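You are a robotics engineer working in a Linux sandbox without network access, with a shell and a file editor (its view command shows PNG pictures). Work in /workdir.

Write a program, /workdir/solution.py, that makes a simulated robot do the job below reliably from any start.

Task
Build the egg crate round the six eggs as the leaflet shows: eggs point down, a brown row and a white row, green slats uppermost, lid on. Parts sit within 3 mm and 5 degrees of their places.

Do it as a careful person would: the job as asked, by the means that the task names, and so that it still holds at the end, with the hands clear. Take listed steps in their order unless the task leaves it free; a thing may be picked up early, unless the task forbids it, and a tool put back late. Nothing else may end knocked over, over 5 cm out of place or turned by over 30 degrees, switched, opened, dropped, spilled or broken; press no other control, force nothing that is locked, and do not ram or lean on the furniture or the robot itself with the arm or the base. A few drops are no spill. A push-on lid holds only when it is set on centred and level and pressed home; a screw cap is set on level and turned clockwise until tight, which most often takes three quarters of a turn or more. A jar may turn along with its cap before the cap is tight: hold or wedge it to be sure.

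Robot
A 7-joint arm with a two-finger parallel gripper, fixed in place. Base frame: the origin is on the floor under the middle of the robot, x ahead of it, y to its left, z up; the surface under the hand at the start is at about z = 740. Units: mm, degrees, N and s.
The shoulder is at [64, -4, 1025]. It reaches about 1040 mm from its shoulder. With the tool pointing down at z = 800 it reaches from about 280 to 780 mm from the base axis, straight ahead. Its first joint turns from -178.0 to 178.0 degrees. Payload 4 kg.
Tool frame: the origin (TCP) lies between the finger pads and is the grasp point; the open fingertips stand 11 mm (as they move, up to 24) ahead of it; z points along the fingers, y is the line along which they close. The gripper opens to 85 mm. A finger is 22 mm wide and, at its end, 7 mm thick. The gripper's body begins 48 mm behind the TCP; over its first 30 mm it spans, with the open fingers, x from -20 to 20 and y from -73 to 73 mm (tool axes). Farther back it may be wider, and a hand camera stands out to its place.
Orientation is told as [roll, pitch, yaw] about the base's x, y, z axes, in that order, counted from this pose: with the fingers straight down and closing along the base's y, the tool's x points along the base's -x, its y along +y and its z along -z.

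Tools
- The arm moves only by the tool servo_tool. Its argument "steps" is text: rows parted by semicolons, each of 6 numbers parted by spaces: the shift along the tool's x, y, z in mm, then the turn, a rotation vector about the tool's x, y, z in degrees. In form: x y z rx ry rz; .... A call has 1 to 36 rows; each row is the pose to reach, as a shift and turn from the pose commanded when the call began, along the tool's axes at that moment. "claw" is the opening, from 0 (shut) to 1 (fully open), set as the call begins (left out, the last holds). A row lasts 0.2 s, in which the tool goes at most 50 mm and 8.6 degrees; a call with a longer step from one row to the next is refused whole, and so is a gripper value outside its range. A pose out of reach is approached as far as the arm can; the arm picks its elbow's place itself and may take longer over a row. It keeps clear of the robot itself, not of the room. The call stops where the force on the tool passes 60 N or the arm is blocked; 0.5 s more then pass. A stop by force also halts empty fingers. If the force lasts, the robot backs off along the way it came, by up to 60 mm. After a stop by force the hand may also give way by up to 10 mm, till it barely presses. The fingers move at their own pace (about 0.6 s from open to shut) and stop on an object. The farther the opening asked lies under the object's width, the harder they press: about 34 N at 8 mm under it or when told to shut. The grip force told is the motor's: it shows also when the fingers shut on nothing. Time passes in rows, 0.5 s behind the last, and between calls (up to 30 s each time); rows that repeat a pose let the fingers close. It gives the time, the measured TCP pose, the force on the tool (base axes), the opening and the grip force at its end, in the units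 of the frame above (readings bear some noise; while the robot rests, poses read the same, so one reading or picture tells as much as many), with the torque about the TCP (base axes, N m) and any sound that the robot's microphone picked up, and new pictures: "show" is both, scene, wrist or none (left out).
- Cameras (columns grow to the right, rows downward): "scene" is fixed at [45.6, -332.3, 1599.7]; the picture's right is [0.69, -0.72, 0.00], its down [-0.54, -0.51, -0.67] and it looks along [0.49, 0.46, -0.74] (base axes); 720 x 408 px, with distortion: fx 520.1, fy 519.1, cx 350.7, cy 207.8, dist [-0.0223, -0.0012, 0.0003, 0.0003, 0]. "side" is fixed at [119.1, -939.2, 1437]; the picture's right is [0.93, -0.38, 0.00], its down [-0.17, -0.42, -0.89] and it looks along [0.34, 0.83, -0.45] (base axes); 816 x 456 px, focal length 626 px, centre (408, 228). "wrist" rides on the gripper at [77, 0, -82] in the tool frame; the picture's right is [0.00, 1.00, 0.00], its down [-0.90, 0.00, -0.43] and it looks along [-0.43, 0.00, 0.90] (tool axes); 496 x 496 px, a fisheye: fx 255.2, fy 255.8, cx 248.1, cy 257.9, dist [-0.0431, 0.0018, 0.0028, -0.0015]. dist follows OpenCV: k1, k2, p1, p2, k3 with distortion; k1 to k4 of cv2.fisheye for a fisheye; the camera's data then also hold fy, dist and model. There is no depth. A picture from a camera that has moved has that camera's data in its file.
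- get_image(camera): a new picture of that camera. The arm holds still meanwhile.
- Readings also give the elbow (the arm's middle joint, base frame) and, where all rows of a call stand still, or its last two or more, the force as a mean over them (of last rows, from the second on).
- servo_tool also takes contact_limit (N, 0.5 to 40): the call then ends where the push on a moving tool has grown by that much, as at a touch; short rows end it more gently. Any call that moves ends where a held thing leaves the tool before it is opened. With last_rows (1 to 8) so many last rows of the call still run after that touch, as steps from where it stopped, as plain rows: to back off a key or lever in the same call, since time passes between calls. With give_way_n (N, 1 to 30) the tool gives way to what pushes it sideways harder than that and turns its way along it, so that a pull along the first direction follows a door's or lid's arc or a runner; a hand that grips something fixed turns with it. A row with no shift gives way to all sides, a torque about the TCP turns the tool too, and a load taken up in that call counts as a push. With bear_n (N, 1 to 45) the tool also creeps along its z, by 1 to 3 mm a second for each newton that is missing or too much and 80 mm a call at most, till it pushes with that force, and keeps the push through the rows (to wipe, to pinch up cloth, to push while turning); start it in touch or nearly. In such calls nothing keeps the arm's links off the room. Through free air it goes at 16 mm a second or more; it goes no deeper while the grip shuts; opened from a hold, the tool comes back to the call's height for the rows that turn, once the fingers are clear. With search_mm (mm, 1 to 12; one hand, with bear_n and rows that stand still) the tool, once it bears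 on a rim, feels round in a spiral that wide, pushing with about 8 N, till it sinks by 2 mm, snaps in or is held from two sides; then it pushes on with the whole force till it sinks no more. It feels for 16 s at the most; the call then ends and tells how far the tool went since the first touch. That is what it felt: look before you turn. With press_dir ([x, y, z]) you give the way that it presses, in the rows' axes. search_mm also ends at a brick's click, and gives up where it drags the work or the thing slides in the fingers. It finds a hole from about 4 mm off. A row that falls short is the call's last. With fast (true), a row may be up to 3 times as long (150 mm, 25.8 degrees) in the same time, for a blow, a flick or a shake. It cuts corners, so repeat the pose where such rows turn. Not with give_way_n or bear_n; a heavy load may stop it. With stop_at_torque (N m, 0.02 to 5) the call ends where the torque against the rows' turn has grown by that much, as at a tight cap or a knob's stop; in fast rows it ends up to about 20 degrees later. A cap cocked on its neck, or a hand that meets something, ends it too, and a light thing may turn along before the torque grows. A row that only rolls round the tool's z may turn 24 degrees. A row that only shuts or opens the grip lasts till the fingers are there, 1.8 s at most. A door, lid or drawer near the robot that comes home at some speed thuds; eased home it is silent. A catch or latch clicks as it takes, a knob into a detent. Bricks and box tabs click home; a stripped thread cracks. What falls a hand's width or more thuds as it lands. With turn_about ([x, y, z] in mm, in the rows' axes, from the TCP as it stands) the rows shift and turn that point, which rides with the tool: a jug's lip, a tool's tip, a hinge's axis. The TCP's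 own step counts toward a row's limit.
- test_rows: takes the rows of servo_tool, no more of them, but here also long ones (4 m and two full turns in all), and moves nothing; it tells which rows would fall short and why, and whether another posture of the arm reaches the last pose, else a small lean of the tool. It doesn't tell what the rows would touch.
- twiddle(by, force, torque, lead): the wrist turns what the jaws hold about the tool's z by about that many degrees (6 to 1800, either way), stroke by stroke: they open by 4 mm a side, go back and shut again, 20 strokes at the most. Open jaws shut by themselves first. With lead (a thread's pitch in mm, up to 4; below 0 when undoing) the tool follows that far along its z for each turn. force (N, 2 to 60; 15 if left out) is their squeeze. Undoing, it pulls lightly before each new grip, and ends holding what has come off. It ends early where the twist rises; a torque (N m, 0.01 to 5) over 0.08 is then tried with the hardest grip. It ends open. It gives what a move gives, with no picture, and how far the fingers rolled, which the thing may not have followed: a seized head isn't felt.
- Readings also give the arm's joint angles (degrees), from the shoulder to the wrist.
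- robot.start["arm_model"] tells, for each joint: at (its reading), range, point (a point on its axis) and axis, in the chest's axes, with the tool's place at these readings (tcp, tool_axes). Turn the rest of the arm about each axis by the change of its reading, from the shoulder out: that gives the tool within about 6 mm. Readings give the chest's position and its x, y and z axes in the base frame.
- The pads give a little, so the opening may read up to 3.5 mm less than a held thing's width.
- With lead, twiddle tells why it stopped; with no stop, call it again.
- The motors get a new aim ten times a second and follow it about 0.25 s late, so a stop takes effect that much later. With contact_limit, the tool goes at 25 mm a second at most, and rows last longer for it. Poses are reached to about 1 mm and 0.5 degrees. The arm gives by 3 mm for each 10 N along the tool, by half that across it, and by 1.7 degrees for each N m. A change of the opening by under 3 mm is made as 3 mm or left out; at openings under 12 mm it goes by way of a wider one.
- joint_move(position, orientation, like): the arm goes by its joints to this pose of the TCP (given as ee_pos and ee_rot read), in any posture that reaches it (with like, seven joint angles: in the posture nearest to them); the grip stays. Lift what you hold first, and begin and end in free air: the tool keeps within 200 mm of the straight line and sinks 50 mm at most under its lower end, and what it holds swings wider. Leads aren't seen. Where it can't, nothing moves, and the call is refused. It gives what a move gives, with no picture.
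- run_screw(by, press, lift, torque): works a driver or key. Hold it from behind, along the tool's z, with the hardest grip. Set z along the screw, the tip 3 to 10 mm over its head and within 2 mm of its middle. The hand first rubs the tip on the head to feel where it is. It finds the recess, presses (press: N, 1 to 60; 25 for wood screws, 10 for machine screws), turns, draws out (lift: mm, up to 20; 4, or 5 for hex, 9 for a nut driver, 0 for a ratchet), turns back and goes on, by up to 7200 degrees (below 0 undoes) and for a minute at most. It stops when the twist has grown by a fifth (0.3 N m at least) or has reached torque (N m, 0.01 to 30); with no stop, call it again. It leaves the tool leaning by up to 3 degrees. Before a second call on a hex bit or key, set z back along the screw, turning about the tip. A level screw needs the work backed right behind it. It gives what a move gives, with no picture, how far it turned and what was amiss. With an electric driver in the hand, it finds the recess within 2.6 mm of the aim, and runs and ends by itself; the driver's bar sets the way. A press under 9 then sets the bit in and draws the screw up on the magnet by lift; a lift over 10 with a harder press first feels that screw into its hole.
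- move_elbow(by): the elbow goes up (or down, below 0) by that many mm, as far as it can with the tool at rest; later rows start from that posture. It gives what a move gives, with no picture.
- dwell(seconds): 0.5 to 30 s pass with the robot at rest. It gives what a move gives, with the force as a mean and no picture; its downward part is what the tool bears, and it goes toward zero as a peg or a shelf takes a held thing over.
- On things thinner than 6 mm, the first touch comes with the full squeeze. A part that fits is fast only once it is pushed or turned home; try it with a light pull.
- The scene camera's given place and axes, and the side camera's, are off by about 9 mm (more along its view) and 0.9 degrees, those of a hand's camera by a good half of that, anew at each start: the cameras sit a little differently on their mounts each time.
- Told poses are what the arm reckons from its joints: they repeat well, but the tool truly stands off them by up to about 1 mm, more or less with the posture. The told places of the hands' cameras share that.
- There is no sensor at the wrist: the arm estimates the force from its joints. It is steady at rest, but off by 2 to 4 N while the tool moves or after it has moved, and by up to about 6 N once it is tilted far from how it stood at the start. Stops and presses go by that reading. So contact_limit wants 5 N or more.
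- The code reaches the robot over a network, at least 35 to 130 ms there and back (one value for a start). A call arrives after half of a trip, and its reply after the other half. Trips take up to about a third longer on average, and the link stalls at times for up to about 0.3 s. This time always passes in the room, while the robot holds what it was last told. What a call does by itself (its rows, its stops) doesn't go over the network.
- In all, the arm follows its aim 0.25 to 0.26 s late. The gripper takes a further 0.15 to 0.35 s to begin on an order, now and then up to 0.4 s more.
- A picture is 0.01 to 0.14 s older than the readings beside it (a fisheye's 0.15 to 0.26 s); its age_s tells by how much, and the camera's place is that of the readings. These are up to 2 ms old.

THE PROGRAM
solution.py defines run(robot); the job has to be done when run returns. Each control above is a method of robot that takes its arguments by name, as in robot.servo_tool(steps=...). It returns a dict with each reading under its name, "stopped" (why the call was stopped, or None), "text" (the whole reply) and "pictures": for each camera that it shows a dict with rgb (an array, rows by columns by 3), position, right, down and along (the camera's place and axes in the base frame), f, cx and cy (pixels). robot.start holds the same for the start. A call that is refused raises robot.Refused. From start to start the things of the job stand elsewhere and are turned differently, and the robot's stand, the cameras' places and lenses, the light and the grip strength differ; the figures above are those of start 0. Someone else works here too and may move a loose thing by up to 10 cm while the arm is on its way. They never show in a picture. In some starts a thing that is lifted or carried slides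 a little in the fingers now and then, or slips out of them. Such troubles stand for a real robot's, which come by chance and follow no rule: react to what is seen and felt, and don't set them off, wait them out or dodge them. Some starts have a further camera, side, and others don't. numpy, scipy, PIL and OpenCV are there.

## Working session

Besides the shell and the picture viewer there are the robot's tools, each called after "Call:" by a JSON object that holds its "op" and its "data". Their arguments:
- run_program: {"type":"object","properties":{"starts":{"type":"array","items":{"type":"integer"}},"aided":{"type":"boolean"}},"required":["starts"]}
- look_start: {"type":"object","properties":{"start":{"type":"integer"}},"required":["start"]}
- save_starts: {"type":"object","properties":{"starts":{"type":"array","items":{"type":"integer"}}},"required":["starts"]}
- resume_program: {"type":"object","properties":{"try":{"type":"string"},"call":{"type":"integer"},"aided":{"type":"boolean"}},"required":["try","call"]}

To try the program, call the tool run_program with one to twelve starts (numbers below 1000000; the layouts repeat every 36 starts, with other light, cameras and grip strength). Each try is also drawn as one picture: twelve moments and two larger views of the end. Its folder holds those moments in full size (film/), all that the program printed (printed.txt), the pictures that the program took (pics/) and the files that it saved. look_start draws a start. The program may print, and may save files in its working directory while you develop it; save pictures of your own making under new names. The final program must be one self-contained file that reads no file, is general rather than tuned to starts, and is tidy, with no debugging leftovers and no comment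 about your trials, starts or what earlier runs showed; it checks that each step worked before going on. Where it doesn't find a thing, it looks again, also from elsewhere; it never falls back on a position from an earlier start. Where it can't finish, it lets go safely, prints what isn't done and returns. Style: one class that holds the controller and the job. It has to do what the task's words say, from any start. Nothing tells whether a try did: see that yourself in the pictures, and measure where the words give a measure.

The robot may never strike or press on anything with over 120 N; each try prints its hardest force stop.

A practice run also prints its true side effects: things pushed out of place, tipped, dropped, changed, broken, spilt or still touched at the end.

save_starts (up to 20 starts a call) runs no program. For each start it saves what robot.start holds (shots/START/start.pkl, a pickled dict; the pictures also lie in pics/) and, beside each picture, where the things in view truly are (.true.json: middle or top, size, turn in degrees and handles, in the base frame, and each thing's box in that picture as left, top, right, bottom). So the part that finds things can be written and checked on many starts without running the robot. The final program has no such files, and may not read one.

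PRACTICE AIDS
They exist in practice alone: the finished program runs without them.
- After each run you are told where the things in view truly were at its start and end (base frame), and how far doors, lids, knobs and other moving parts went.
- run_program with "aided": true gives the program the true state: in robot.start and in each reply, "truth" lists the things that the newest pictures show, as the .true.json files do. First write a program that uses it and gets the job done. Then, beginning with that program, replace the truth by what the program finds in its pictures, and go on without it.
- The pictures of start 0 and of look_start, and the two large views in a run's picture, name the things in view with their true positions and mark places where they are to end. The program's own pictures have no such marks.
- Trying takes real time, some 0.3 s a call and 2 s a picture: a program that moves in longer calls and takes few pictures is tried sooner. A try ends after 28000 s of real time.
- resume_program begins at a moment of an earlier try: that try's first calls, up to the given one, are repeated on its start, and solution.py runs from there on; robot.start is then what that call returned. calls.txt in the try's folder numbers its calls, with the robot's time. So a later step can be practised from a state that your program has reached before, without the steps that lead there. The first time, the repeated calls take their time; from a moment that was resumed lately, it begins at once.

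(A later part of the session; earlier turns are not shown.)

```bash
cd /workdir && sed -n 360,710p src/c_job.py
```

```text
            if self.refit(self.tray, view) is None:
                self.find(self.tray)
                continue
            camera = view.tool @ self.mount
            spots = np.array([carry(self.where(egg), [(x, y, EGG_WAIST + 10) for x in (-6, 0, 6) for y in (-6, 0, 6)])
                              for egg in self.eggs])
            if hidden(spots.reshape(-1, 3), camera[:3, 3], [(view.hand, view.tool)]).any():
                continue
            colours = np.median(sample(view.image, project(view, carry(inv(camera), spots))), 1)
            blue = colours[:, 2] / colours[:, 0]
            order = np.argsort(blue)
            dbg('eggs', blue)
            if np.diff(blue[order]).argmax() == 2:
                self.eggs = [self.eggs[i] for i in order]
                for egg, cell, colour, name in zip(self.eggs, CELLS, colours[order], ['brown'] * 3 + ['white'] * 3):
                    egg.name, egg.colour, egg.place = f'{name} egg', colour, shift(*cell, EGG_FOOT)
                return
        raise RuntimeError('brown and white eggs cannot be told apart')

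    # ------------------------------------------------------------ bringing things within reach

    def slide(self, thing, grip, opening, way):
        """Pinches a thing that is too far to work at, and slides it over the table."""
        dbg('SLIDE', thing.name, way)
        self.hover(thing, lambda: shift(z=45) @ thing.pose @ grip, claw=opening / FULL_OPENING)
        self.creep(thing.pose @ grip, contact_limit=10)
        try:
            self.grip(0)
            self.move(shift(*way) @ self.aim, pace=10)
        finally:
            self.grip(opening)
        thing.pose = shift(*way) @ thing.pose
        self.withdraw()

    def draw_frame_near(self):
        """Slides the frame toward the robot by a post, if the arm would not reach over its far side."""
        far = self.frame.pose @ shift(0, 60, 100) @ grip_pose(0, 15, 15, 6)
        if stretch(far) > REACH - 5:
            way = turn(z=bearing(far))[:2, 0] * (REACH - 15 - stretch(far))
            self.slide(self.frame, shift(88, -60) @ grip_pose(0, POST_TOP - 14, 0, 20), 34, way)

    def draw_rack_near(self, rack):
        """Slides a rack a little toward the robot by the nearest part in it."""
        first = min(self.members(rack)[1:], key=lambda part: part.pose[1, 3])
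        grip = self.choose_grip(first)
        if grip is None:
            raise RuntimeError(f'the {rack.name} is out of reach')
        self.slide(rack, inv(rack.pose) @ self.pick_pose(first, *grip), 18, -38 * rack.pose[:2, 1])

    def draw_lid_near(self):
        """Slides the lid under a fingertip to the table's near side and along it, until its handle is within reach."""
        lid = self.lid
        x, y = lid.pose[:2, 3]
        path = [(u - x, 10) for u in np.arange(x - 20, 365, -10)]
        turning = path[-1] if path else (0, 0)
        path += [(turning[0], v) for v in range(0, -200, -10)]
        goal = next((way for way in path if self.choose_lid_grip(shift(*way) @ lid.pose, 15)), path[-1])
        yaw = bearing(lid.pose) + 180 - heading(lid.pose)
        inside = 1 / np.abs(turn(z=yaw)[:2, 0] / [87, 59]).max()
        touches = [turn(z=yaw) @ grip_pose(inside, LID_THICKNESS + 11 * np.sin(np.radians(lean)), lean, 0)
                   for lean in range(15, 65, 5)]
        touch = next((t for t in touches if stretch(shift(z=45) @ lid.pose @ t) < REACH - 10), touches[-1])
        dbg('SLIDE lid', goal, lid.pose[:3, 3], heading(lid.pose), np.degrees(np.arccos(-touch[2, 2])))
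        self.hover(lid, lambda: shift(z=45) @ lid.pose @ touch, claw=0)
        pressed = shift(z=-5) @ lid.pose @ touch
        self.creep(pressed)
        dbg('  pressed', step_between(pressed, self.tool()), self.reply['ft_force'])
        if goal[1] < 10:
            self.creep(shift(*turning) @ pressed, row=10)
        self.creep(shift(*goal) @ pressed, row=10)
        dbg('  dragged', step_between(self.aim, self.tool()), self.reply['ft_force'])
        lid.pose = shift(*goal) @ lid.pose
        self.withdraw()
        self.locate(lid)

    # ------------------------------------------------------------ setting things in

    def tool_at(self, place, height):
        """The tool pose that holds the held thing this high over its place in the frame."""
        return self.frame.pose @ shift(z=height) @ place @ inv(self.held.pose)

    def height_over(self, place):
        return (self.where(self.held) - self.frame.pose @ place)[2, 3]

    def wiggle(self, centre, radius):
        """Slides the held thing round a spiral and back to its middle, so that it finds its way in."""
        angles = np.radians(36 * np.arange(1, 26))
        radii = radius * np.minimum(0.4 + angles / (3 * np.pi), 1)
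        self.send([shift(r * np.cos(a), r * np.sin(a)) @ centre for r, a in zip(radii, angles)] + [centre] * 2)

    def work_in(self, place, rim):
        """Lowers the held thing past a rim in short steps, wiggling it wherever it bears on something."""
        height, end, radii = rim + 1.5, rim - 7, [1.0, 1.6, 2.4, 3.2]
        self.move(self.tool_at(place, height))
        while True:
            goal = max(height - 4, end)
            self.creep(self.tool_at(place, goal))
            height = self.height_over(place)
            dbg('work', round(goal, 1), 'at', step_between(self.frame.pose @ shift(z=goal) @ place, self.where(self.held)), 'F', self.reply['ft_force'], self.reply['torque'])
            if height - goal > 1.2:
                if not radii:
                    raise RuntimeError('it does not go in')
                self.wiggle(self.tool_at(place, height - 2), radii.pop(0))
                height = self.height_over(place)
                dbg('wiggled', height)
            elif goal == end:
                return

    def lower(self, place, height, slack=4):
        """Lowers the held thing to this height over its place, or till it stands."""
        for _ in range(3):
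            self.creep(self.tool_at(place, height), contact_limit=12)
            dbg('down', step_between(self.frame.pose @ place, self.where(self.held)), self.reply['ft_force'])
            if self.height_over(place) < max(height, 0) + slack:
                return
            dbg('CAUGHT', self.held.name, self.height_over(place))
            self.wiggle(self.tool_at(place, self.height_over(place) - 1), 0.8)
        raise RuntimeError('it does not go down')

    def check_grip(self, view):
        """Measures how the held thing sits in the fingers. Only of the lid is enough seen to follow a slide."""
        looseness, spreads = (SLID, WIDE) if self.held is self.lid else (IN_HAND, NARROW)
        found = self.measure(self.held, [view], looseness, spreads=spreads)
        if found.share < 0.25:
            raise RuntimeError('it does not sit in the fingers as it should')
        self.put(self.held, found.pose, view.tool)

    def sight(self, place, height):
        """Holds the thing over its place and measures both in one picture."""
        self.check_grip(self.hover(self.frame, lambda: self.tool_at(place, height)))

    def leave(self, opening):
        """Lets go of the thing at its place, backs off, and checks in a picture that it sits there."""
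        thing = self.held
        thing.fallen = True
        self.release(opening)
        thing.pose = self.frame.pose @ thing.place
        self.withdraw()
        view = self.look()
        self.refit(self.frame, view)
        found = self.measure(thing, [view], SET_IN, self.frame.pose @ thing.place, WIDE)
        dbg('LEFT', thing.name, found.change, found.share, found.count); dbg_truth(self, view)
        if found.share < 0.35 or norm(found.change[:2]) > 2.8 or found.change[2] > 5:
            raise RuntimeError('it does not sit at its place')
        self.tick_off(thing)

    def tick_off(self, thing):
        thing.parent, thing.pose, thing.fallen, thing.done = self.frame, thing.place, False, True

    def centre_in_hand(self, thing):
        """The shut fingers have drawn the thing into their middle plane."""
        thing.pose[1, 3] = 0
        lean = np.degrees(np.arctan2(thing.pose[2, 0], -thing.pose[0, 0]))
        thing.pose[:3, :3] = inv(DOWN @ turn(y=-lean))[:3, :3]

    def free_spot(self, xs, ys):
        """Of these spots on the table, the one farthest from the frame, the racks and the tray."""
        taken = np.concatenate([carry(t.pose, t.model.points) for t in self.things if t.signed and t.pose is not None])
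        spots = [shift(x, y, self.table) for x in xs for y in ys]
        return max(spots, key=lambda spot: norm((taken - spot[:3, 3])[:, :2] * [1, 0.7]).min())

    def set_down(self):
        """Stands the held part or lid on the table and opens the fingers round it."""
        thing = self.held
        spot = self.free_spot((360, 420), range(-100, 500, 40)) @ ACROSS
        self.travel(shift(z=20) @ spot @ inv(thing.pose))
        self.creep(shift(z=-4) @ spot @ inv(thing.pose), contact_limit=12)
        dbg('set down', step_between(spot, self.where(thing)), self.reply['ft_force'])
        self.release(thing.width + 10)
        thing.pose, thing.fallen = self.level(thing.pose), False
        self.withdraw(25)

    # ------------------------------------------------------------ dividers and slats

    def pick_pose(self, part, lean, roll, along):
        """The tool pose for gripping a part that stands, tipped sideways by roll."""
        tipped = self.where(part) @ shift(z=4) @ turn(x=roll) @ shift(z=-4)
        return tipped @ grip_pose(along, part.top - 11, lean, part.width)

    def choose_grip(self, part):
        """The mildest lean, roll and place along the part with which the arm reaches it."""
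        rolls = (0, 4, 8) if part.parent else (0,)
        grips = [(lean, roll, part.along) for roll in rolls for lean in range(15, part.steepest + 1, 5)]
        grips += [(lean, roll, part.model.high[:, 0].max() - 35) for roll in rolls for lean in range(15, 46, 5)]
        return next((grip for grip in grips if stretch(shift(z=45) @ self.pick_pose(part, *grip)) < REACH - 1), None)

    def take(self, part):
        """Takes a part that stands in its rack or on the table. Returns whether the grip is fit for setting it in."""
        rack = part.parent
        if rack and self.choose_grip(part) is None:
            self.draw_rack_near(rack)
        if self.choose_grip(part) is None:
            raise RuntimeError('it is out of reach')
        lean, roll, along = grip = self.choose_grip(part)
        dbg('GRIP', part.name, grip)
        for height in (40,) if rack else (25, 15):
            def above():
                return shift(z=height) @ self.pick_pose(part, *grip)

            if rack:
                found = self.measure(part, [self.hover(rack, above, claw=18 / FULL_OPENING)], IN_SLOT)
            else:
                self.travel(above(), claw=18 / FULL_OPENING)
                found = self.measure(part, [self.look()], STANDING, spreads=WIDE)
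            if found.share < 0.4:
                part.fallen = True
                raise RuntimeError('it is not where it stood')
            self.put(part, found.pose)
        pick = self.pick_pose(part, *grip)
        self.put(part, pick @ inv(grip_pose(along, part.top - 11, lean, part.width)))
        up = self.where(part)[:3, 2]
        self.move(shift(*15 * up) @ pick)
        self.seize(part, pick, part.width)
        self.centre_in_hand(part)
        self.move(shift(*14 * up) @ pick, shift(*14 * up) @ shift(z=31) @ pick, pace=15)
        self.check_grip(self.look())
        return along == part.along

    def set_part(self, part):
        if part.fallen:
            self.pick_up_fallen(part)
        if self.held or not self.take(part):
            self.set_down()
            self.take(part)
        place = part.place
        rim = part.rim - place[2, 3]
        self.sight(place, 100 - place[2, 3])
        self.sight(place, rim + 6)
        self.work_in(place, rim)
        self.lower(place, part.gap or -2)
        self.leave(12)

    # ------------------------------------------------------------ eggs

    def egg_grip(self, egg):
        """The grip, and the egg's pose at its place, for fingers that close along a diagonal of the cell.

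        The hand leans no more than reach demands, and never toward a post.
        """
        x, y = egg.place[:2, 3]
        places = [shift(x, y, EGG_FOOT) @ turn(z=facing) for facing in (-135, -45, 45, 135)]
        places = [p for p in places if x == 0 or (p[0, 0] * x < 0 and p[1, 0] * y < 0)]
        for lean in range(0, 31, 6):
            slant = np.sin(np.radians(lean))
            grip = shift(z=EGG_WAIST) @ DOWN @ turn(y=lean) @ shift(z=6 - 11 * slant - tip_length(egg.width))
            place = min(places, key=lambda p: stretch(self.frame.pose @ p @ grip))
            if max(stretch(shift(z=65) @ self.facing_robot(egg) @ grip),
                   stretch(shift(z=95) @ self.frame.pose @ place @ grip)) < REACH - 3:
                dbg('GRIP', egg.name, lean, heading(place))
                return grip, place
        raise RuntimeError('it is out of reach')

    def facing_robot(self, egg):
        pose = shift(*self.where(egg)[:3, 3])
        return pose @ turn(z=bearing(pose) + 180)

    def seize_egg(self, egg, pick):
        """Grips an egg gently by its waist and lifts it."""
        self.move(shift(z=20) @ pick)
        self.seize(egg, pick, egg.width, egg.width - 5)
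        egg.pose[:3, 3] -= carry(egg.pose, [0, 0, EGG_WAIST]) * [0, 1, 0]
        self.move(shift(z=65) @ pick, pace=15)
        self.check_grip(self.look())

    def take_egg(self, egg):
        grip, egg.place = self.egg_grip(egg)
        view = self.hover(self.tray, lambda: shift(z=45) @ self.facing_robot(egg) @ grip, claw=58 / FULL_OPENING)
        found = self.measure(egg, [view], (2, 2, 0.2, 0.01, 0.01, 0.01))
        if found.share < 0.35:
            egg.fallen = True
            raise RuntimeError('it is not in its nest')
        self.put(egg, found.pose)
        self.put(egg, self.facing_robot(egg))
        self.seize_egg(egg, self.where(egg) @ grip)

    def set_egg(self, egg):
        if egg.fallen:
            self.pick_up_fallen_egg(egg)
            self.nest(egg)
        self.take_egg(egg)
        self.sight(egg.place, 95)
        self.sight(egg.place, 35)
        self.move(self.tool_at(egg.place, 12))
        self.lower(egg.place, 0, slack=8)
        self.leave(egg.width + 7)

    # ------------------------------------------------------------ the lid

    def lid_grip(self, lean, skew, along):
        return shift(along) @ turn(z=skew) @ grip_pose(0, 10 + 11 * np.sin(np.radians(lean)), lean, self.lid.width)

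    def choose_lid_grip(self, pose, margin=5):
        """The mildest lean, skew and place along the handle with which the arm reaches a lid at this pose."""
        grips = sorted(product(range(15, 36, 5), range(-25, 26, 5), (0, 10)), key=lambda grip: np.abs(grip).sum())
        return next((grip for grip in grips if stretch(shift(z=50) @ pose @ self.lid_grip(*grip)) < REACH - margin), None)

    def take_lid(self):
        """Lifts the lid by its handle; fingers that come askew turn it as they shut."""
        lid = self.lid
        lid.pose = min(lid.pose, lid.pose @ turn(z=180), key=lambda pose: stretch(pose @ self.lid_grip(30, 0, 0)))
        if self.choose_lid_grip(lid.pose) is None:
            self.draw_lid_near()
        if self.choose_lid_grip(lid.pose) is None:
            raise RuntimeError('it is still out of reach')
        lean, skew, along = self.choose_lid_grip(lid.pose)
        dbg('GRIP lid', lean, skew, along)
        grip = self.lid_grip(lean, skew, along)
        self.hover(lid, lambda: shift(z=50) @ lid.pose @ grip, claw=50 / FULL_OPENING)
        pick = lid.pose @ grip
        self.move(shift(z=28) @ pick)
        lid.pose = pick @ inv(self.lid_grip(lean, 0, along))
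        self.seize(lid, pick, lid.width)
        self.centre_in_hand(lid)
        self.move(shift(z=50) @ pick, pace=15)
        self.check_grip(self.look())

    def set_lid(self, lid):
        self.take_lid()
        self.sight(lid.place @ shift(x=130), 45)
        self.move(self.tool_at(lid.place, 32))
        self.check_grip(self.look())
        self.work_in(lid.place, PEG_TOP - LID_SEAT)
        self.lower(lid.place, -2, slack=8)
        lid.fallen = True
        self.release(lid.width + 14)
        self.withdraw(30)
        self.press_lid()

    def press_lid(self):
        """Presses on the handle with the shut fingers; their height tells whether the lid is home."""
        lid = self.lid
        top = self.frame.pose @ lid.place @ grip_pose(0, HANDLE_TOP, 0, 0)
        self.move(shift(z=15) @ top, claw=0)
        self.creep(shift(z=-12) @ top)
        proud = (self.tool() - top)[2, 3]
        dbg('pressed', step_between(top, self.tool()), self.reply['ft_force'])
        self.withdraw(60)
        view = self.watch(self.frame, 330)
        found = self.measure(lid, [view], SET_IN, self.frame.pose @ lid.place, WIDE)
        dbg('LEFT', lid.name, found.change, found.share, found.count); dbg_truth(self, view)
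        if abs(proud) > 3 or found.share < 0.5:
            raise RuntimeError('it does not sit at its place')
        self.tick_off(lid)
```

```bash
cd /workdir && cat src/c_lost.py src/d_end.py src/z_dev.py; cat x7.py; cat e2.py; cat off.py; cat st.sh; cat ov.py; cat egst.py; ls
```

```text
    # ------------------------------------------------------------ finding what has fallen

    def views_round(self, spot):
        return [self.look_at(spot, 230, nearer, aside) for nearer, aside in ((60, -110), (-30, 0), (60, 110))]

    def mask_known(self, thing, views):
        """Masks in the views all edges that belong to other things. Returns shots for a search."""
        others = self.others(thing)
        for view in views:
            camera = inv(view.tool @ self.mount)
            solids = [(model, camera @ pose) for model, pose in others]
            tracks = [edge_tracks(view, egg_outline(inv(pose)[:3, 3]) if model is EGG else model, pose,
                                  [solid for solid in solids if solid[1] is not pose], 1) for model, pose in solids]
            for pixel in np.concatenate([track.pixels for track in tracks]):
                cv2.circle(view.mask, np.rint(pixel).astype(int).tolist(), 2, 0, -1)
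        return [(view, view.tool @ self.mount, [(view.hand, view.tool)]) for view in views]

    def egg_guesses(self, egg, shots, spot, span):
        """Poses, likeliest first, of an egg lying where the pictures show one that is not accounted for."""
        line = np.arange(-span, span + 1, span / 50)
        points = np.array([(spot[0] + x, spot[1] + y, self.table + z) for x in line for y in line for z in (22, 36, 52)])
        likeness = egg_likeness(shots, points, egg.colour)
        for other in self.eggs:
            likeness[(other is not egg) & (norm(points - carry(self.where(other), [0, 0, EGG_WAIST])) < 36)] = 0
        guesses = []
        for _ in range(4):
            best = points[likeness.argmax()]
            dbg('  blob', best, likeness.max())
            likeness[norm(points - best) < 45] = 0
            guesses.append(shift(*best) @ shift(z=-28))
        return guesses

    def part_guesses(self, part, shots, spot, span):
        """Poses, likeliest first, at which the part's outline matches edges that are not accounted for."""
        rolls = (0, 8, -8) if part is self.lid else (0, 50, -50, 90)
        attitudes = [shift(z=z) @ turn(y=pitch) @ turn(x=roll) @ shift(z=-part.pivot)
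                     for z, pitch, roll in product(range(0, 90, 6), (0, 7, -7, 15, -15, 23, -23), rolls)
                     if span < 200 or (pitch == 0 and roll in (0, 90) and z < 25)]
        attitudes = [pose for pose in attitudes if carry(pose, part.model.points)[:, 2].min() > -4]
        found = search(shots, [tipped(part.model, pose) for pose in attitudes], shift(*spot[:2], self.table), span, 90, 3)
        order = np.argsort([-f.score for f in found])
        dbg('  sweep', [round(float(found[i].score), 2) for i in order[:20:3]])
        return [found[i].pose @ attitudes[i] for i in order]

    def fit_fallen(self, thing, views, guesses):
        """The best fit, free in all directions, from these guesses, each also turned over."""
        def fitted(pose, spreads=WIDE):
            return self.measure(thing, views, FALLEN_EGG if thing.model is EGG else FALLEN, pose, spreads)

        def best(fits, count):
            return sorted(fits, key=lambda found: -found.share * min(found.count, 100))[:count]

        if thing.model is EGG:
            middle = shift(z=28)
            turns = [turn(z=yaw) @ turn(y=tilt) for tilt in (45, 100) for yaw in range(0, 360, 60)] + [turn(), turn(y=180)]
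        else:
            middle = shift(z=thing.pivot)
            turns = [turn(x=roll) for roll in ((0,) if thing is self.lid else (0, 25, -25, 180))]
        fits = best([fitted(guess) for guess in guesses], 2)
        fits = best([fitted(found.pose @ middle @ t @ inv(middle)) for found in fits for t in turns], 4)
        fits = best([fitted(found.pose, NARROW) for found in fits], 2)
        return best([fitted(found.pose, NARROW) for found in fits], 1)[0]

    def refind(self, thing):
        raise KeyError('it is not to be seen')

    def nest(self, egg):
        raise KeyError('no nest')

    # ------------------------------------------------------------ the whole job

    def put_back(self):
        if self.held.model is EGG:
            self.nest(self.held)
        else:
            self.set_down()

    def recover(self, thing):
        """After a step that went wrong: frees the hand and finds everything that the step needs anew."""
        self.withdraw()
        if self.held:
            self.put_back()
        self.grip(0)
        if self.frame.pose is None:
            self.find(self.frame)
        source = thing.home[0] or thing
        if not source.fallen:
            self.locate(source)
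        if thing.fallen:
            self.refind(thing)

    def attempt(self, step, thing):
        """Brings a thing to its place, trying again when something goes wrong."""
        dbg('=====', thing.name, self.reply['time_s'])
        for tries in range(8):
            try:
                if tries:
                    self.recover(thing)
                if not thing.done:
                    self.draw_frame_near()
                    step(thing)
                return
            except RuntimeError as trouble:
                dbg('TROUBLE', thing.name, trouble, self.reply['time_s'], self.reply['ee_pos']); dbg_after(self, thing)
                print(f'The {thing.name}: {trouble}.')
        raise RuntimeError(f'the {thing.name} could not be set in')

    def build(self):
        for tries in range(3, 0, -1):
            try:
                self.survey()
                break
            except RuntimeError as trouble:
                dbg('TROUBLE survey', trouble)
                if tries == 1:
                    raise
                print(f'Looking again: {trouble}.')
        steps = [(self.set_part, self.dividers), (self.set_egg, self.eggs), (self.set_part, self.slats),
                 (self.set_lid, [self.lid])]
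        for step, things in steps:
            for thing in things:
                self.attempt(step, thing)

    def give_up(self, reason):
        """Puts down what is held, takes the hand away and tells what is not done."""
        missing = [t.name for t in self.dividers + self.eggs + self.slats + [self.lid] if not t.done]
        print(f'Stopped: {reason}. Not set in: {", ".join(missing)}.')
        dbg('FAILED', reason)
        try:
            if self.held:
                self.withdraw()
                self.put_back()
            self.withdraw(120)
        except RuntimeError as trouble:
            print(f'The hand could not be cleared: {trouble}.')


def run(robot):
    job = EggCrate(robot)
    try:
        job.build()
        print('The crate is built and its lid is on.')
    except RuntimeError as trouble:
        job.give_up(trouble)
    except KeyError as e: dbg('FAILED', e)


import pickle as _pk, os as _os
np.set_printoptions(suppress=True, linewidth=200, precision=2)
_log = open('dbg.txt', 'w'); _n = [0, 0, 0]
def dbg(*a, level=1):
    print(*[round(float(x), 2) if isinstance(x, (float, np.floating)) else x for x in a], file=_log, flush=True)
def dbg_call(job):
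    _n[2] += 1
    r = job.reply
    if r['stopped']: dbg('STOPPED', r['stopped'], r['ee_pos'], r['ft_force'], r['grip_width'], 't', r['time_s'])
    for l in r['text'].split('\n'):
        if 'sound' in l or 'hear' in l or 'microphone' in l: dbg('SOUND', l, 't', r['time_s'])
def dbg_view(job, view, reply):
    _n[0] += 1; view.n = _n[0]; view.rgb = reply['pictures']['wrist']['rgb']
    tr = view.truth = reply.get('truth')
    if tr and job.held is not None:
        m = job.held.model; c = carry(job.where(job.held, view.tool), [0, 0, m.high[:, 2].max() / 2])
        t = min(tr, key=lambda t: norm(np.array(t.get('centre', [0, 0, 0])) - c))
        dbg('  TRUTH', t['name'], 'off', (np.array(t['centre']) - c) @ job.where(job.held, view.tool)[:3, :3], 'tilt', t.get('tilt'), 'w', job.reply['grip_width'], 't', job.reply['time_s'])
def dbg_fit(job, thing, shots, pose, r):
    if not _log: return
    dbg('  fit', _n[1] + 1, 'view', shots[0][0].n, thing.name, r.numbers, 'share %.2f/%d' % (r.share, r.count))
    if len(shots) > 1: return
    for view, model, camera, solids in shots:
        _n[1] += 1
        v = Record(**{k: x for k, x in vars(view).items() if k not in ('image', 'rgb', 'mask')})
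        if not _os.path.exists('view%04d.png' % view.n): cv2.imwrite('view%04d.png' % view.n, view.rgb[..., ::-1])
        _pk.dump((thing.name, v, model, camera @ pose, [(Record(low=m.low, high=m.high), p) for m, p in solids], job.mount), open('fit%04d.pkl' % _n[1], 'wb'))
def dbg_truth(job, view):
    out = []
    for t in view.truth or []:
        c = carry(inv(job.frame.pose), t['centre'])
        if abs(c[0]) < 100 and abs(c[1]) < 72 and 'frame' not in t['name']: out.append('%s %.1f %.1f %.1f t%s' % (t['name'], *c, t.get('tilt')))
    if out: dbg('   IN', '; '.join(out))
def dbg_state(job, name, **more):
    _pk.dump(({k: v for k, v in vars(job).items() if k not in ('robot', 'views', 'reply')}, more), open(name, 'wb'))
def dbg_after(job, thing):
    for cam in ('scene',):
        r = job.robot.get_image(camera=cam)
        for t in r.get('truth') or []:
            if t['name'].split()[-1] == thing.name.split()[-1]: dbg('   after', t['name'], t['centre'], t.get('yaw'), t.get('tilt'))
_drops = []
def dbg_drop(job, thing, views):
    _drops.append(0)
    vs = [Record(**{k: x for k, x in vars(v).items() if k != 'image'}) for v in views]
    dbg_state(job, 'drop%d.pkl' % len(_drops), views=vs, index=[i for i, t in enumerate(job.things) if t is thing][0], truth=[t for v in views for t in v.truth or []])

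def run(robot):
    j=EggCrate(robot)
    try:
        j.survey()
        known=[]
        tr=robot.get_image(camera='scene')['truth']
        for e in j.eggs:
            if any('egg' in t['name'] and 'frame' not in t['name'] and norm(np.array(t['centre'][:2])-j.where(e)[:2,3])<10 for t in tr): known.append(e)
        for d in j.dividers: j.attempt(j.set_part,d)
        rng=np.random.default_rng(int(abs(robot.start['ee_pos'][0])*10))
        for egg in known:
            j.take_egg(egg); grip=j.egg_grip(egg)[0] if 0 else None
            j.sight(egg.place,95)
            grip0=None
            for k in range(7):
                j.sight(egg.place,35)
                if grip0 is None: grip0=inv(egg.pose)
                j.move(j.tool_at(egg.place,12))
                h=[-2,0,2.5][int(rng.integers(3))]
                j.creep(j.tool_at(egg.place,max(h,1.5)))
                for n in range(8):
                    miss=carry(j.where(egg),[0,0,10])-carry(j.frame.pose@egg.place,[0,0,10])
                    if norm(miss[:2])<0.3: break
                    j.send([shift(*(-0.7*miss[:2]),rng.uniform(-.3,.3))@j.aim]*2)
                if h<1.5: j.send([shift(z=h-j.height_over(egg.place))@j.aim]*2)
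                miss=carry(inv(j.frame.pose@egg.place),carry(j.where(egg),[0,0,10]))-[0,0,10]
                F=j.reply['ft_force']
                j.release(egg.width+7); j.tick_off(egg); j.withdraw(65)
                cell=carry(j.frame.pose@egg.place,[0,0,33])
                j.move(within_reach(shift(*(cell-(j.aim@j.mount)[:3,3])[:2])@j.aim))
                v=j.look(); j.refit(j.frame,v)
                f=j.measure(egg,[v],(0.01,0.01,0.5,10,10,0.01))
                t=min([t for t in v.truth if 'frame' not in t['name']],key=lambda t:norm(np.array(t['centre'])-cell))
                dbg('TRIAL',egg.place[:2,3],k,'h',h,'n',n,'miss',miss,'Fz',F[2],'meas',f.change[2:5],'|%.1f|'%norm(f.change[3:5]),'%.2f/%d'%(f.share,f.count),'true',t['tilt'],t['centre'][2])
                if k==6: break
                j.put(egg,f.pose)
                pick=j.where(egg)@grip0
                j.move(shift(z=45)@pick,claw=54/85)
                j.move(shift(z=20)@pick)
                j.seize(egg,pick,egg.width,egg.width-5)
                egg.pose[:3, 3] -= carry(egg.pose, [0, 0, EGG_WAIST]) * [0, 1, 0]
                j.move(shift(z=20)@pick,pace=15)
    except RuntimeError as e: dbg('TROUBLE',e)
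from off import *
from multiprocessing import Pool
def job(path):
    j,th,views,tr=load(path); t0=time.time()
    spot=j.where(th)[:3,3]
    shots=j.mask_known(th,views); t1=time.time()
    g=j.egg_guesses(th,shots,spot,130)[:1] if th.model is EGG else j.part_guesses(th,shots,spot,110)[:12]; t2=time.time()
    f=j.fit_fallen(th,views,g); t3=time.time()
    c=carry(f.pose,[0,0,28.2 if th.model is EGG else th.pivot])
    key=th.name.split()[-1]
    t=min([t for t in tr if key in t['name'] and 'frame' not in t['name']] or [dict(centre=[0,0,0],tilt=0,yaw=0)],key=lambda t:norm(c-t['centre']))
    print(path[5:],th.name,'share %.2f/%d'%(f.share,f.count),c,'tilt %.0f'%np.degrees(np.arccos(f.pose[2,2])),'pitch %.0f'%np.degrees(np.arcsin(f.pose[2,0])),'| err',c-t['centre'],'tilt',t['tilt'],'time %.0f %.0f %.0f'%(t1-t0,t2-t1,t3-t2),flush=True)
    return draw(j,th,views[1],f.pose,100,1 if len(sys.argv)>0 else 2)
if __name__=='__main__':
    P=sorted(sum([glob.glob('runs/'+a) for a in sys.argv[1:]],[]))
    with Pool(2) as p: ims=p.map(job,P,1)
    mont(ims,8,'v/m.png')
import os; os.environ['OMP_NUM_THREADS']='1'
import sys,pickle,glob,time,types
from mont import mont
S=types.ModuleType('S'); src=''.join(open('/workdir/src/'+f).read() for f in ('a_core.py','b_models.py','c_job.py','c_lost.py','d_end.py'))
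S.dbg=lambda *a,**k: VERB and print(*a); VERB=False
for n in 'dbg_fit dbg_view dbg_call dbg_truth dbg_drop'.split(): setattr(S,n,lambda *a,**k:None)
exec(src,S.__dict__); globals().update({k:v for k,v in vars(S).items() if not k.startswith('__')})
np.set_printoptions(suppress=True,linewidth=170,precision=1)
def load(path):
    st,m=pickle.load(open(path,'rb'))
    j=EggCrate.__new__(EggCrate); vars(j).update(st); j.reply=None
    for t in j.things:
        if 'egg' in t.name and 'tray' not in t.name: t.model=EGG
        if 'rack' in t.name: t.model=rack_model(165,5) if 'long' in t.name else rack_model(109,6)
    for v in m['views']: v.image=cv2.GaussianBlur(v.rgb.astype(np.float32),(0,0),0.6); v.mask=np.ones((496,496),np.uint8)
    return j,j.things[m['index']],m['views'],m['truth']
def draw(j,th,v,pose,size=130,scale=2):
    im=cv2.resize(np.ascontiguousarray(v.rgb[...,::-1]),None,fx=scale,fy=scale,interpolation=cv2.INTER_CUBIC)
    T=inv(v.tool@j.mount)@pose
    m=egg_outline(inv(T)[:3,3]) if th.model is EGG else th.model
    v2=Record(**{**vars(v),'mask':np.ones((496,496),np.uint8)})
    t=edge_tracks(v2,m,T,[],1)
    for p in t.pixels[::2]: cv2.circle(im,tuple(np.rint(((p+0.5)*scale-0.5)*16).astype(int).tolist()),16,(255,60,0),-1,cv2.LINE_AA,4)
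    c=project(v,carry(T,[0,0,15]))*scale
    return cv2.getRectSubPix(im,(2*size*scale,2*size*scale),(float(c[0]),float(c[1])))
for d in runs/$1_start*; do echo "## ${d#runs/}"; grep -E 'TROUBLE|SOUND|FAILED|SLIDE|LATE|MOVED|CAUGHT|FOUND' $d/dbg.txt | sed 's/; the commanded pose is now the measured one//' | cut -c1-${2:-130} | uniq -w 40; done
import sys
from dev import *
# ov.py run scale cols n[,n..] ...
run,scale,cols=sys.argv[1],float(sys.argv[2]),int(sys.argv[3])
mont([overlay([loadfit(run,int(n)) for n in a.rstrip('f').split(',')],scale,(0,0,496,420) if a.endswith('f') else None) for a in sys.argv[4:]],cols,'v/m.png')
import sys,re,glob
for d in sorted(glob.glob(f'runs/{sys.argv[1]}_start*')):
    L=open(d+'/dbg.txt').read().split('\n')
    ins=[l for l in L if l.startswith('   IN')][3:]
    eg={}
    for i,l in enumerate(ins):
        for m in re.finditer(r'(\w+) egg (\S+) (\S+) (\S+) t(\d+)',l):
            eg.setdefault((round(float(m[2])/56),round(float(m[3])/28)),['.']*len(ins))[i]='%x'%min(int(m[5]),15)
    print(d[9:],'  '.join(f'{k[0]:2},{k[1]:2}:'+''.join(v[:6])+'|'+''.join(v[6:]) for k,v in sorted(eg.items())))
base.py
build.sh
cal0.npy
cal0b.npy
cal1.py
cal2.py
cam.py
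dev.py
e1.py
e2.py
egst.py
m0.npy
mont.py
off.py
ov.py
pics
r1.py
r2.py
r3.py
r4.py
raw.py
runs
shots
solution.py
src
src_bak1
src_bak2
src_bak3
st.sh
start0
sub.py
t1.py
t10.py
t11.py
t2.py
t3.py
t4.py
t5.py
t6.py
t7.py
t8.py
t9.py
tab.py
u1.py
u2.py
u3.py
v
x1.py
x2.py
x3.py
x4.py
x5.py
x6.py
x7.py
```

```bash
cd /workdir && ls runs | tr '\n' ' '; ls v; ls runs/017_start44 | head -30; cat sub.py; cat dev.py; df -h . | tail -1
```

```text
003_start0 004_start0 005_start0 006_start0 007_start1 007_start2 007_start3 007_start4 007_start5 007_start6 008_start4 009_start4 010_start4 011_start4 012_start12 012_start13 012_start22 012_start4 013_start0 013_start1 013_start12 013_start13 013_start14 013_start2 013_start3 013_start5 013_start6 013_start7 014_start13 014_start14 014_start3 015_start10 015_start11 015_start15 015_start8 015_start9 016_start18 016_start2 016_start22 016_start8 017_start44 017_start45 017_start46 017_start47 017_start51 017_start52 017_start53 017_start54 017_start55 017_start56 017_start57 017_start59 018_start56 019_start54 019_start59 a.png
b.png
c.png
m.png
m1.png
calls.txt
dbg.txt
film
film.png
fit0001.pkl
fit0002.pkl
fit0003.pkl
fit0004.pkl
fit0005.pkl
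fit0006.pkl
fit0007.pkl
fit0008.pkl
fit0009.pkl
fit0010.pkl
fit0011.pkl
fit0012.pkl
fit0013.pkl
fit0014.pkl
fit0015.pkl
fit0016.pkl
fit0017.pkl
fit0018.pkl
fit0019.pkl
fit0020.pkl
fit0021.pkl
fit0022.pkl
fit0023.pkl
fit0024.pkl
fit0025.pkl
fit0026.pkl
def sub(path, pairs):
    s=open(path).read()
    for a,b in pairs:
        assert s.count(a)==1,(a,s.count(a))
        s=s.replace(a,b)
    open(path,'w').write(s)
import os; os.environ['OMP_NUM_THREADS']='1'
import pickle,json,glob,time
exec(open('/workdir/src/a_core.py').read()); exec(open('/workdir/src/b_models.py').read())
from mont import mont
np.set_printoptions(suppress=True,linewidth=170,precision=2)
DOWN=np.diag([-1.,1,-1,1])
def tool_of(pos,rpy):
    T=np.eye(4); T[:3,:3]=Rotation.from_euler('xyz',rpy,degrees=True).as_matrix(); T=T@DOWN; T[:3,3]=pos; return T
def mkview(pic,l=None):
    told=np.eye(4); A=np.array([pic['right'],pic['down'],pic['along']],float).T; u,_,v=np.linalg.svd(A); told[:3,:3]=u@v; told[:3,3]=pic['position']
    v=Record(image=cv2.GaussianBlur(pic['rgb'].astype(np.float32),(0,0),0.6),rgb=pic['rgb'],told=told,dist=np.array(pic['dist']),focal=np.array([pic['f'],pic['fy']]),centre=np.array([pic['cx'],pic['cy']]))
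    if l: v.tool=tool_of(l['ee_pos'],l['ee_rot']); v.opening=l['grip']
    return v
def loadlog(p): return [mkview(l['pic'],l) for l in pickle.load(open(p+'/log.pkl','rb'))]
def truth(i):
    th={}
    for f in glob.glob(f'/workdir/shots/{i}/pics/*.true.json'):
        for t in json.load(open(f))['things']: th[(t['name'],tuple(t['centre']))]=t
    return list(th.values())
def overlay(entries,scale=3,crop=None,spread=1):
    view=entries[0][0]
    im=cv2.resize(np.ascontiguousarray(view.rgb[...,::-1]),None,fx=scale,fy=scale,interpolation=cv2.INTER_CUBIC)
    allp=[]
    for e in entries:
        t=edge_tracks(*e,reach=3)
        if not len(t.index): continue
        o,w=best_edges(t,spread); allp.append(t.pixels)
        for p,oo,ww in zip(t.pixels,o,w):
            c=(0,255,0) if ww>0.5 and abs(oo)<0.8 else (255,128,0) if ww>0.5 else (0,0,255)
            cv2.circle(im,tuple(np.rint(((p+0.5)*scale-0.5)*16).astype(int)),20,c,-1,cv2.LINE_AA,4)
    if crop is None and allp:
        p=np.concatenate(allp); lo=np.maximum(p.min(0)-12,0); hi=p.max(0)+12; crop=(lo[0],lo[1],hi[0],hi[1])
    if crop is None: return im
    x0,y0,x1,y1=(int(c*scale) for c in crop)
    return im[y0:y1,x0:x1]
from collections import defaultdict
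def groups(P,M,reach=5,spread=2,minn=12):
    G=defaultdict(list)
    for v,T,sol in P:
        t=edge_tracks(v,M,T,sol,reach); o,w=best_edges(t,spread)
        for k,i in enumerate(t.index):
            if w[k]<0.7: continue
            p=M.points[i]; a=int(np.abs(M.tangent[i]).argmax())
            key=('ring',) if np.abs(M.out[i]).max()<0.9999 else ('xyz'[a],)+tuple(float(round(abs(p[j]),1)) for j in range(3) if j!=a)
            J=[((project(v,carry(T,p+0.1*e))-t.pixels[k])@t.across[k])/0.1 for e in (M.out[i],M.up[i])]
            G[key].append((J[0],J[1],o[k]))
    for key in sorted(G,key=str):
        A=np.array(G[key]); w=np.ones(len(A))
        if len(A)<minn: continue
        for _ in range(8):
            x=np.linalg.solve((A[:,:2].T*w)@A[:,:2]+np.eye(2)*.1,(A[:,:2].T*w)@A[:,2]); r=A[:,2]-A[:,:2]@x; w=1/(1+(r/.5)**2)**2
        print('  ',key,len(A),'out %.2f up %.2f'%tuple(x),'mad %.2f'%np.median(abs(r)))
def loadfit(run,n):
    name,v,M,T,sol,mount=pickle.load(open(sorted(glob.glob(f'/workdir/runs/{run}*'),key=len)[0]+'/fit%04d.pkl'%n,'rb'))
    if not hasattr(v,'rgb'): v.rgb=cv2.imread(sorted(glob.glob(f'/workdir/runs/{run}*'),key=len)[0]+'/view%04d.png'%v.n)[...,::-1]
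    v.image=cv2.GaussianBlur(v.rgb.astype(np.float32),(0,0),0.6); v.mount=mount; v.mask=np.ones((496,496),np.uint8); v.name=name
    return v,M,T,sol
/dev/vda        252G  4.9G   77G   7% /
```

View /workdir/start0/pics/000_scene.png

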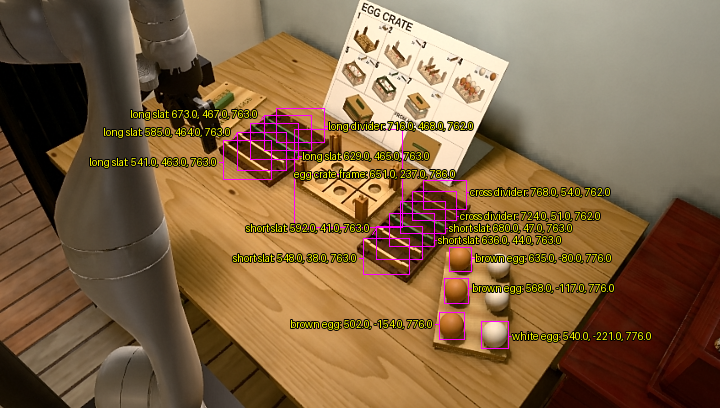

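```bash
cd /workdir && for s in 47 56; do echo "## $s"; awk '/===== long plain/{n++} n==2' runs/017_start$s/dbg.txt | head -42 | cut -c1-190; done
```

```text
## 47
===== long plain slat 447.2
GRIP long plain slat (15, 0, 0)
move [586.   459.23 826.31] -84 err [-0.07 -0.11 -0.22 -0.05  0.07  0.01] st 662 t 451.0
  fit 126 view 72 long rack [ 0.59  0.6  -0.08  0.04  0.02  0.01] share 0.82/616
  fit 127 view 72 long plain slat [ 0.02 -0.11  0.    0.    0.    0.13] share 0.72/116
move [586.57 458.67 801.22] -84 err [ 0.35 -0.03  0.01 -0.24  0.06  0.11] st 659 t 452.2
gripped long plain slat 6.0 19.4 [ 0.51 -0.37 -0.69 -0.23  0.1   0.11]
move [586.56 458.6  831.21] -84 err [ 0.62  0.19 -0.45 -0.2   0.15  0.09] st 664 t 457.4
  TRUTH long slat off [1.1  0.73 0.13] tilt 0 w 6.0 t 457.4
  fit 128 view 73 long plain slat [ 0.68  0.03 -0.01 -0.   -0.01 -0.03] share 0.51/80
move [587.24 245.12 878.35] -102 err [ 0.06 -0.06  0.07 -0.01 -0.08 -0.02] st 558 t 460.6
  TRUTH long slat off [ 0.16  0.79 -0.35] tilt 0 w 6.0 t 460.6
  fit 129 view 74 frame [-1.08 -0.53  0.03  0.   -0.   -0.  ] share 0.91/236
  fit 130 view 74 long plain slat [ 0.07 -0.34 -0.02 -0.01 -0.01 -0.08] share 0.68/90
move [587.27 246.27 864.15] -102 err [ 0.66  0.33 -0.5  -0.01 -0.17 -0.02] st 555 t 461.8
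  TRUTH long slat off [-0.5   1.5   0.18] tilt 0 w 6.0 t 461.8
  fit 131 view 75 frame [ 0.28  0.67  0.06  0.    0.   -0.05] share 0.88/189
  fit 132 view 75 long plain slat [-0.01 -0.13 -0.03 -0.01 -0.01 -0.09] share 0.85/90
move [587.95 245.88 859.7 ] -102 err [ 0.38  0.79  0.11 -0.01 -0.14  0.09] st 554 t 462.9
work 59.2 at [-0.35  0.06  1.99 -0.02  0.17 -0.14] F [-0.1, 0.8, 3.4] [0.01, -0.05, -0.03]
wiggled 59.16
work 55.2 at [-0.13 -0.05  0.1  -0.02 -0.13 -0.04] F [0.4, 2.6, -0.3] [-0.35, -0.08, 0.03]
work 54.7 at [-0.03 -0.03 -0.64 -0.02 -0.13 -0.04] F [0.2, 2.5, -0.5] [-0.29, -0.09, 0.02]
down [ 0.12  0.21 22.86 -0.02 -0.13 -0.04] [-0.5, 2.7, 0.2]
move [588.24 245.73 864.43] -102 err [ 0.26  0.02 -0.31 -0.01 -0.02 -0.03] st 556 t 478.6
  fit 133 view 76 frame [-0.99  0.57 -0.19  0.01 -0.02 -0.09] share 0.82/219
  fit 134 view 76 long plain slat [ 0.05 -0.19 -0.95  0.   -0.22  0.15] share 0.84/132
LEFT long plain slat [ 0.05 -0.19 -0.95  0.   -0.22  0.15] 0.84 132
   IN long slat 1.6 60.6 33.7 t0; long slat 0.8 -59.2 33.7 t0; long divider 1.1 1.2 20.7 t0; cross divider -26.6 1.4 20.7 t0; cross divider 28.8 1.0 20.7 t0; brown egg -55.2 -27.3 35.7 t0; b
===== short plain slat 478.6
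GRIP short plain slat (15, 0, 0)
move [539.71  38.63 826.37] -90 err [-0.04 -0.11  0.79  0.1  -0.12  0.09] st 492 t 482.0
  fit 135 view 77 short rack [-1.05 -0.09 -0.08 -0.01  0.02  0.05] share 0.87/720
  fit 136 view 77 short plain slat [-0.01 -0.06  0.   -0.   -0.   -0.12] share 0.99/90
move [539.5   39.73 801.39] -90 err [-0.15  0.2   0.46  0.09 -0.1   0.07] st 487 t 483.2
gripped short plain slat 6.0 18.9 [ 0.07  0.48  0.16  0.08 -0.1   0.05]
move [539.53  39.66 831.32] -90 err [-0.11  0.57 -0.22  0.08 -0.08  0.06] st 493 t 488.2
  TRUTH short slat off [ 1.66 -0.05 -0.51] tilt 0 w 6.0 t 488.2
  fit 137 view 78 short plain slat [ 0.52 -0.09 -0.   -0.   -0.    0.02] share 0.74/50
move [661.13 326.41 877.36] 168 err [-0.57  0.18 -1.02  0.26 -0.12 -0.3 ] st 644 t 494.3
  TRUTH short slat off [-1.31  0.23  0.82] tilt 1 w 6.0 t 494.3
  fit 138 view 79 frame [ 0.93 -0.23 -0.07 -0.01  0.   -0.07] share 0.78/298
## 56
===== long plain slat 522.7
GRIP long plain slat (15, 0, 0)
move [610.15 453.81 825.83] -89 err [ 0.15  0.05 -0.23  0.13  0.08 -0.  ] st 673 t 526.4
  fit 134 view 78 long rack [-0.38  0.77 -0.03  0.01  0.01  0.08] share 0.82/696
  fit 135 view 78 long plain slat [0.08 0.18 0.   0.   0.   0.15] share 0.88/171
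move [611.05 454.25 800.82] -89 err [ 0.53  0.25 -0.25  0.01  0.17  0.2 ] st 671 t 527.7
gripped long plain slat 5.9 21.6 [ 0.76  0.11 -0.16  0.05  0.2   0.22]
move [611.12 454.2  830.86] -89 err [-0.16  0.08 -0.19 -0.09  0.24  0.17] st 676 t 533.3
  TRUTH long slat off [0.5  0.93 0.5 ] tilt 1 w 5.9 t 533.3
  fit 136 view 79 long plain slat [ 0.58  0.4  -0.01  0.08 -0.    0.12] share 0.63/127
move [571.56 250.53 878.21] -103 err [ 0.36  0.07 -0.2  -0.03 -0.18  0.15] st 544 t 536.6
  TRUTH long slat off [0.2  0.94 0.02] tilt 1 w 5.9 t 536.6
  fit 137 view 80 frame [-0.07  0.48 -0.04  0.   -0.   -0.02] share 0.73/201
  fit 138 view 80 long plain slat [ 0.05 -0.02 -0.01 -0.03 -0.    0.05] share 0.46/127
move [572.06 250.52 863.87] -103 err [ 0.49 -0.34 -0.62  0.   -0.15  0.03] st 540 t 537.8
  TRUTH long slat off [-0.7   0.66 -0.07] tilt 1 w 5.9 t 537.8
  fit 139 view 81 frame [ 0.09 -0.28 -0.11  0.   -0.   -0.01] share 0.80/202
  fit 140 view 81 long plain slat [ 0.    0.06 -0.01 -0.02 -0.    0.06] share 0.48/127
move [571.71 250.57 859.3 ] -104 err [ 0.67  0.16 -0.24  0.2  -0.23 -0.08] st 538 t 539.1
work 59.2 at [ 0.67  0.26  0.6  -0.07 -0.3   0.16] F [3.0, 0.7, 1.7] [-0.21, 0.05, 0.41]
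work 55.8 at [ 0.6   0.27  0.11 -0.07 -0.2   0.06] F [2.6, -0.2, 0.2] [0.06, 0.12, 0.37]
work 54.7 at [ 0.58  0.36  0.11 -0.07 -0.2   0.06] F [2.5, 0.0, 0.1] [0.05, 0.12, 0.3]
down [ 0.24  0.01 22.51 -0.17 -0.2   0.08] [2.7, 0.8, -0.6]
move [571.7  250.44 863.96] -103 err [-0.03  0.1   0.06 -0.03  0.    0.04] st 540 t 548.8
  fit 141 view 82 frame [-0.25 -0.1  -0.2   0.01 -0.   -0.18] share 0.73/235
  fit 142 view 82 long plain slat [ 0.07 -0.14 -0.17 -0.19  0.04 -0.01] share 0.92/190
LEFT long plain slat [ 0.07 -0.14 -0.17 -0.19  0.04 -0.01] 0.92 190
   IN long slat -2.5 60.5 63.6 t22; long slat 0.4 -59.1 33.6 t0; long divider 0.3 1.5 20.6 t0; cross divider -27.4 1.1 20.6 t0; cross divider 28.2 1.0 20.6 t0; brown egg 0.0 -27.3 35.6 t6; b
===== short plain slat 548.8
GRIP short plain slat (15, 0, 0)
move [539.49  39.86 826.8 ] -90 err [ 0.81 -0.19  0.22 -0.03 -0.19  0.19] st 492 t 552.4
  fit 143 view 83 short rack [-0.03  0.24 -0.31 -0.05  0.03  0.02] share 0.87/792
  fit 144 view 83 short plain slat [ 0.16 -0.12  0.   -0.02  0.   -0.29] share 0.99/130
move [539.57  39.82 801.5 ] -90 err [ 0.56  0.43  0.15 -0.03 -0.17 -0.14] st 487 t 553.7
gripped short plain slat 5.9 21.6 [ 0.03  0.04 -0.1   0.39  0.2  -0.01]
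move [539.56  39.79 831.51] -90 err [-0.28  0.14 -0.07  0.35  0.06 -0.02] st 493 t 559.1
  TRUTH short slat off [ 1.66  0.47 -0.25] tilt 1 w 5.9 t 559.1
  fit 145 view 84 short plain slat [ 0.52  0.28 -0.01 -0.01 -0.    0.  ] share 0.63/84
move [646.62 328.79 877.65] 167 err [-0.23  0.6  -0.64  0.11  0.02 -0.08] st 634 t 565.2
  TRUTH short slat off [-1.6   0.44  0.07] tilt 1 w 5.9 t 565.2
  fit 146 view 85 frame [ 0.38 -0.32 -0.02 -0.01 -0.    0.15] share 0.77/292
  fit 147 view 85 short plain slat [-0.04 -0.12  0.02  0.03  0.01  0.11] share 0.65/82
```

```bash
cd /workdir && for d in runs/017_start*; do awk -v d=$d '/=====/{name=$2" "$3" "$4} /^wiggled/{print d, name, $0}' $d/dbg.txt; done
```

```text
runs/017_start44 long divider 93.5 wiggled 12.6
runs/017_start44 long divider 93.5 wiggled 10.5
runs/017_start44 short green slat wiggled 27.02
runs/017_start45 long plain slat wiggled 61.2
runs/017_start45 long plain slat wiggled 58.65
runs/017_start45 short plain slat wiggled 58.15
runs/017_start45 short green slat wiggled 26.97
runs/017_start46 cross divider 126.2 wiggled 8.42
runs/017_start46 long plain slat wiggled 59.45
runs/017_start46 long plain slat wiggled 59.21
runs/017_start46 long green slat wiggled 29.3
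runs/017_start46 short green slat wiggled 27.42
runs/017_start47 long divider 92.8 wiggled 11.95
runs/017_start47 long divider 92.8 wiggled 10.33
runs/017_start47 long plain slat wiggled 54.0
runs/017_start47 long plain slat wiggled 54.15
runs/017_start47 long plain slat wiggled 59.16
runs/017_start51 long divider 91.7 wiggled 9.65
runs/017_start51 long plain slat wiggled 57.22
runs/017_start51 long plain slat wiggled 56.23
runs/017_start53 long divider 95.9 wiggled 11.57
runs/017_start53 long divider 95.9 wiggled 9.86
runs/017_start53 long plain slat wiggled 59.93
runs/017_start53 long plain slat wiggled 56.1
runs/017_start54 long plain slat wiggled 55.73
runs/017_start54 long plain slat wiggled 56.14
runs/017_start55 long divider 144.7 wiggled 12.42
runs/017_start55 long divider 144.7 wiggled 10.21
runs/017_start56 long divider 94.4 wiggled 9.48
runs/017_start56 long plain slat wiggled 55.9
runs/017_start56 long plain slat wiggled 59.03
runs/017_start56 long green slat wiggled 29.19
runs/017_start56 long green slat wiggled 29.09
runs/017_start56 long green slat wiggled 28.68
runs/017_start56 long green slat wiggled 27.98
runs/017_start56 long green slat wiggled 28.89
runs/017_start56 long green slat wiggled 28.68
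runs/017_start56 long green slat wiggled 27.97
runs/017_start56 long green slat wiggled 27.67
runs/017_start56 long green slat wiggled 27.51
runs/017_start56 long green slat wiggled 27.58
runs/017_start56 long green slat wiggled 27.38
runs/017_start56 long green slat wiggled 27.47
runs/017_start56 long green slat wiggled 28.62
runs/017_start56 long green slat wiggled 28.31
runs/017_start56 long green slat wiggled 28.0
runs/017_start56 long green slat wiggled 27.61
runs/017_start56 long green slat wiggled 28.4
runs/017_start56 long green slat wiggled 28.21
runs/017_start56 long green slat wiggled 27.91
runs/017_start56 long green slat wiggled 27.42
runs/017_start57 long divider 95.1 wiggled 11.24
runs/017_start57 long divider 95.1 wiggled 11.14
runs/017_start57 long divider 95.1 wiggled 9.16
runs/017_start57 cross divider 156.6 wiggled 7.87
runs/017_start57 long plain slat wiggled 58.7
runs/017_start57 short plain slat wiggled 59.24
runs/017_start57 short green slat wiggled 27.03
runs/017_start59 long divider 97.8 wiggled 11.64
runs/017_start59 long divider 97.8 wiggled 9.71
runs/017_start59 long plain slat wiggled 58.94
runs/017_start59 short plain slat wiggled 58.8
runs/017_start59 short plain slat wiggled 58.49
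```

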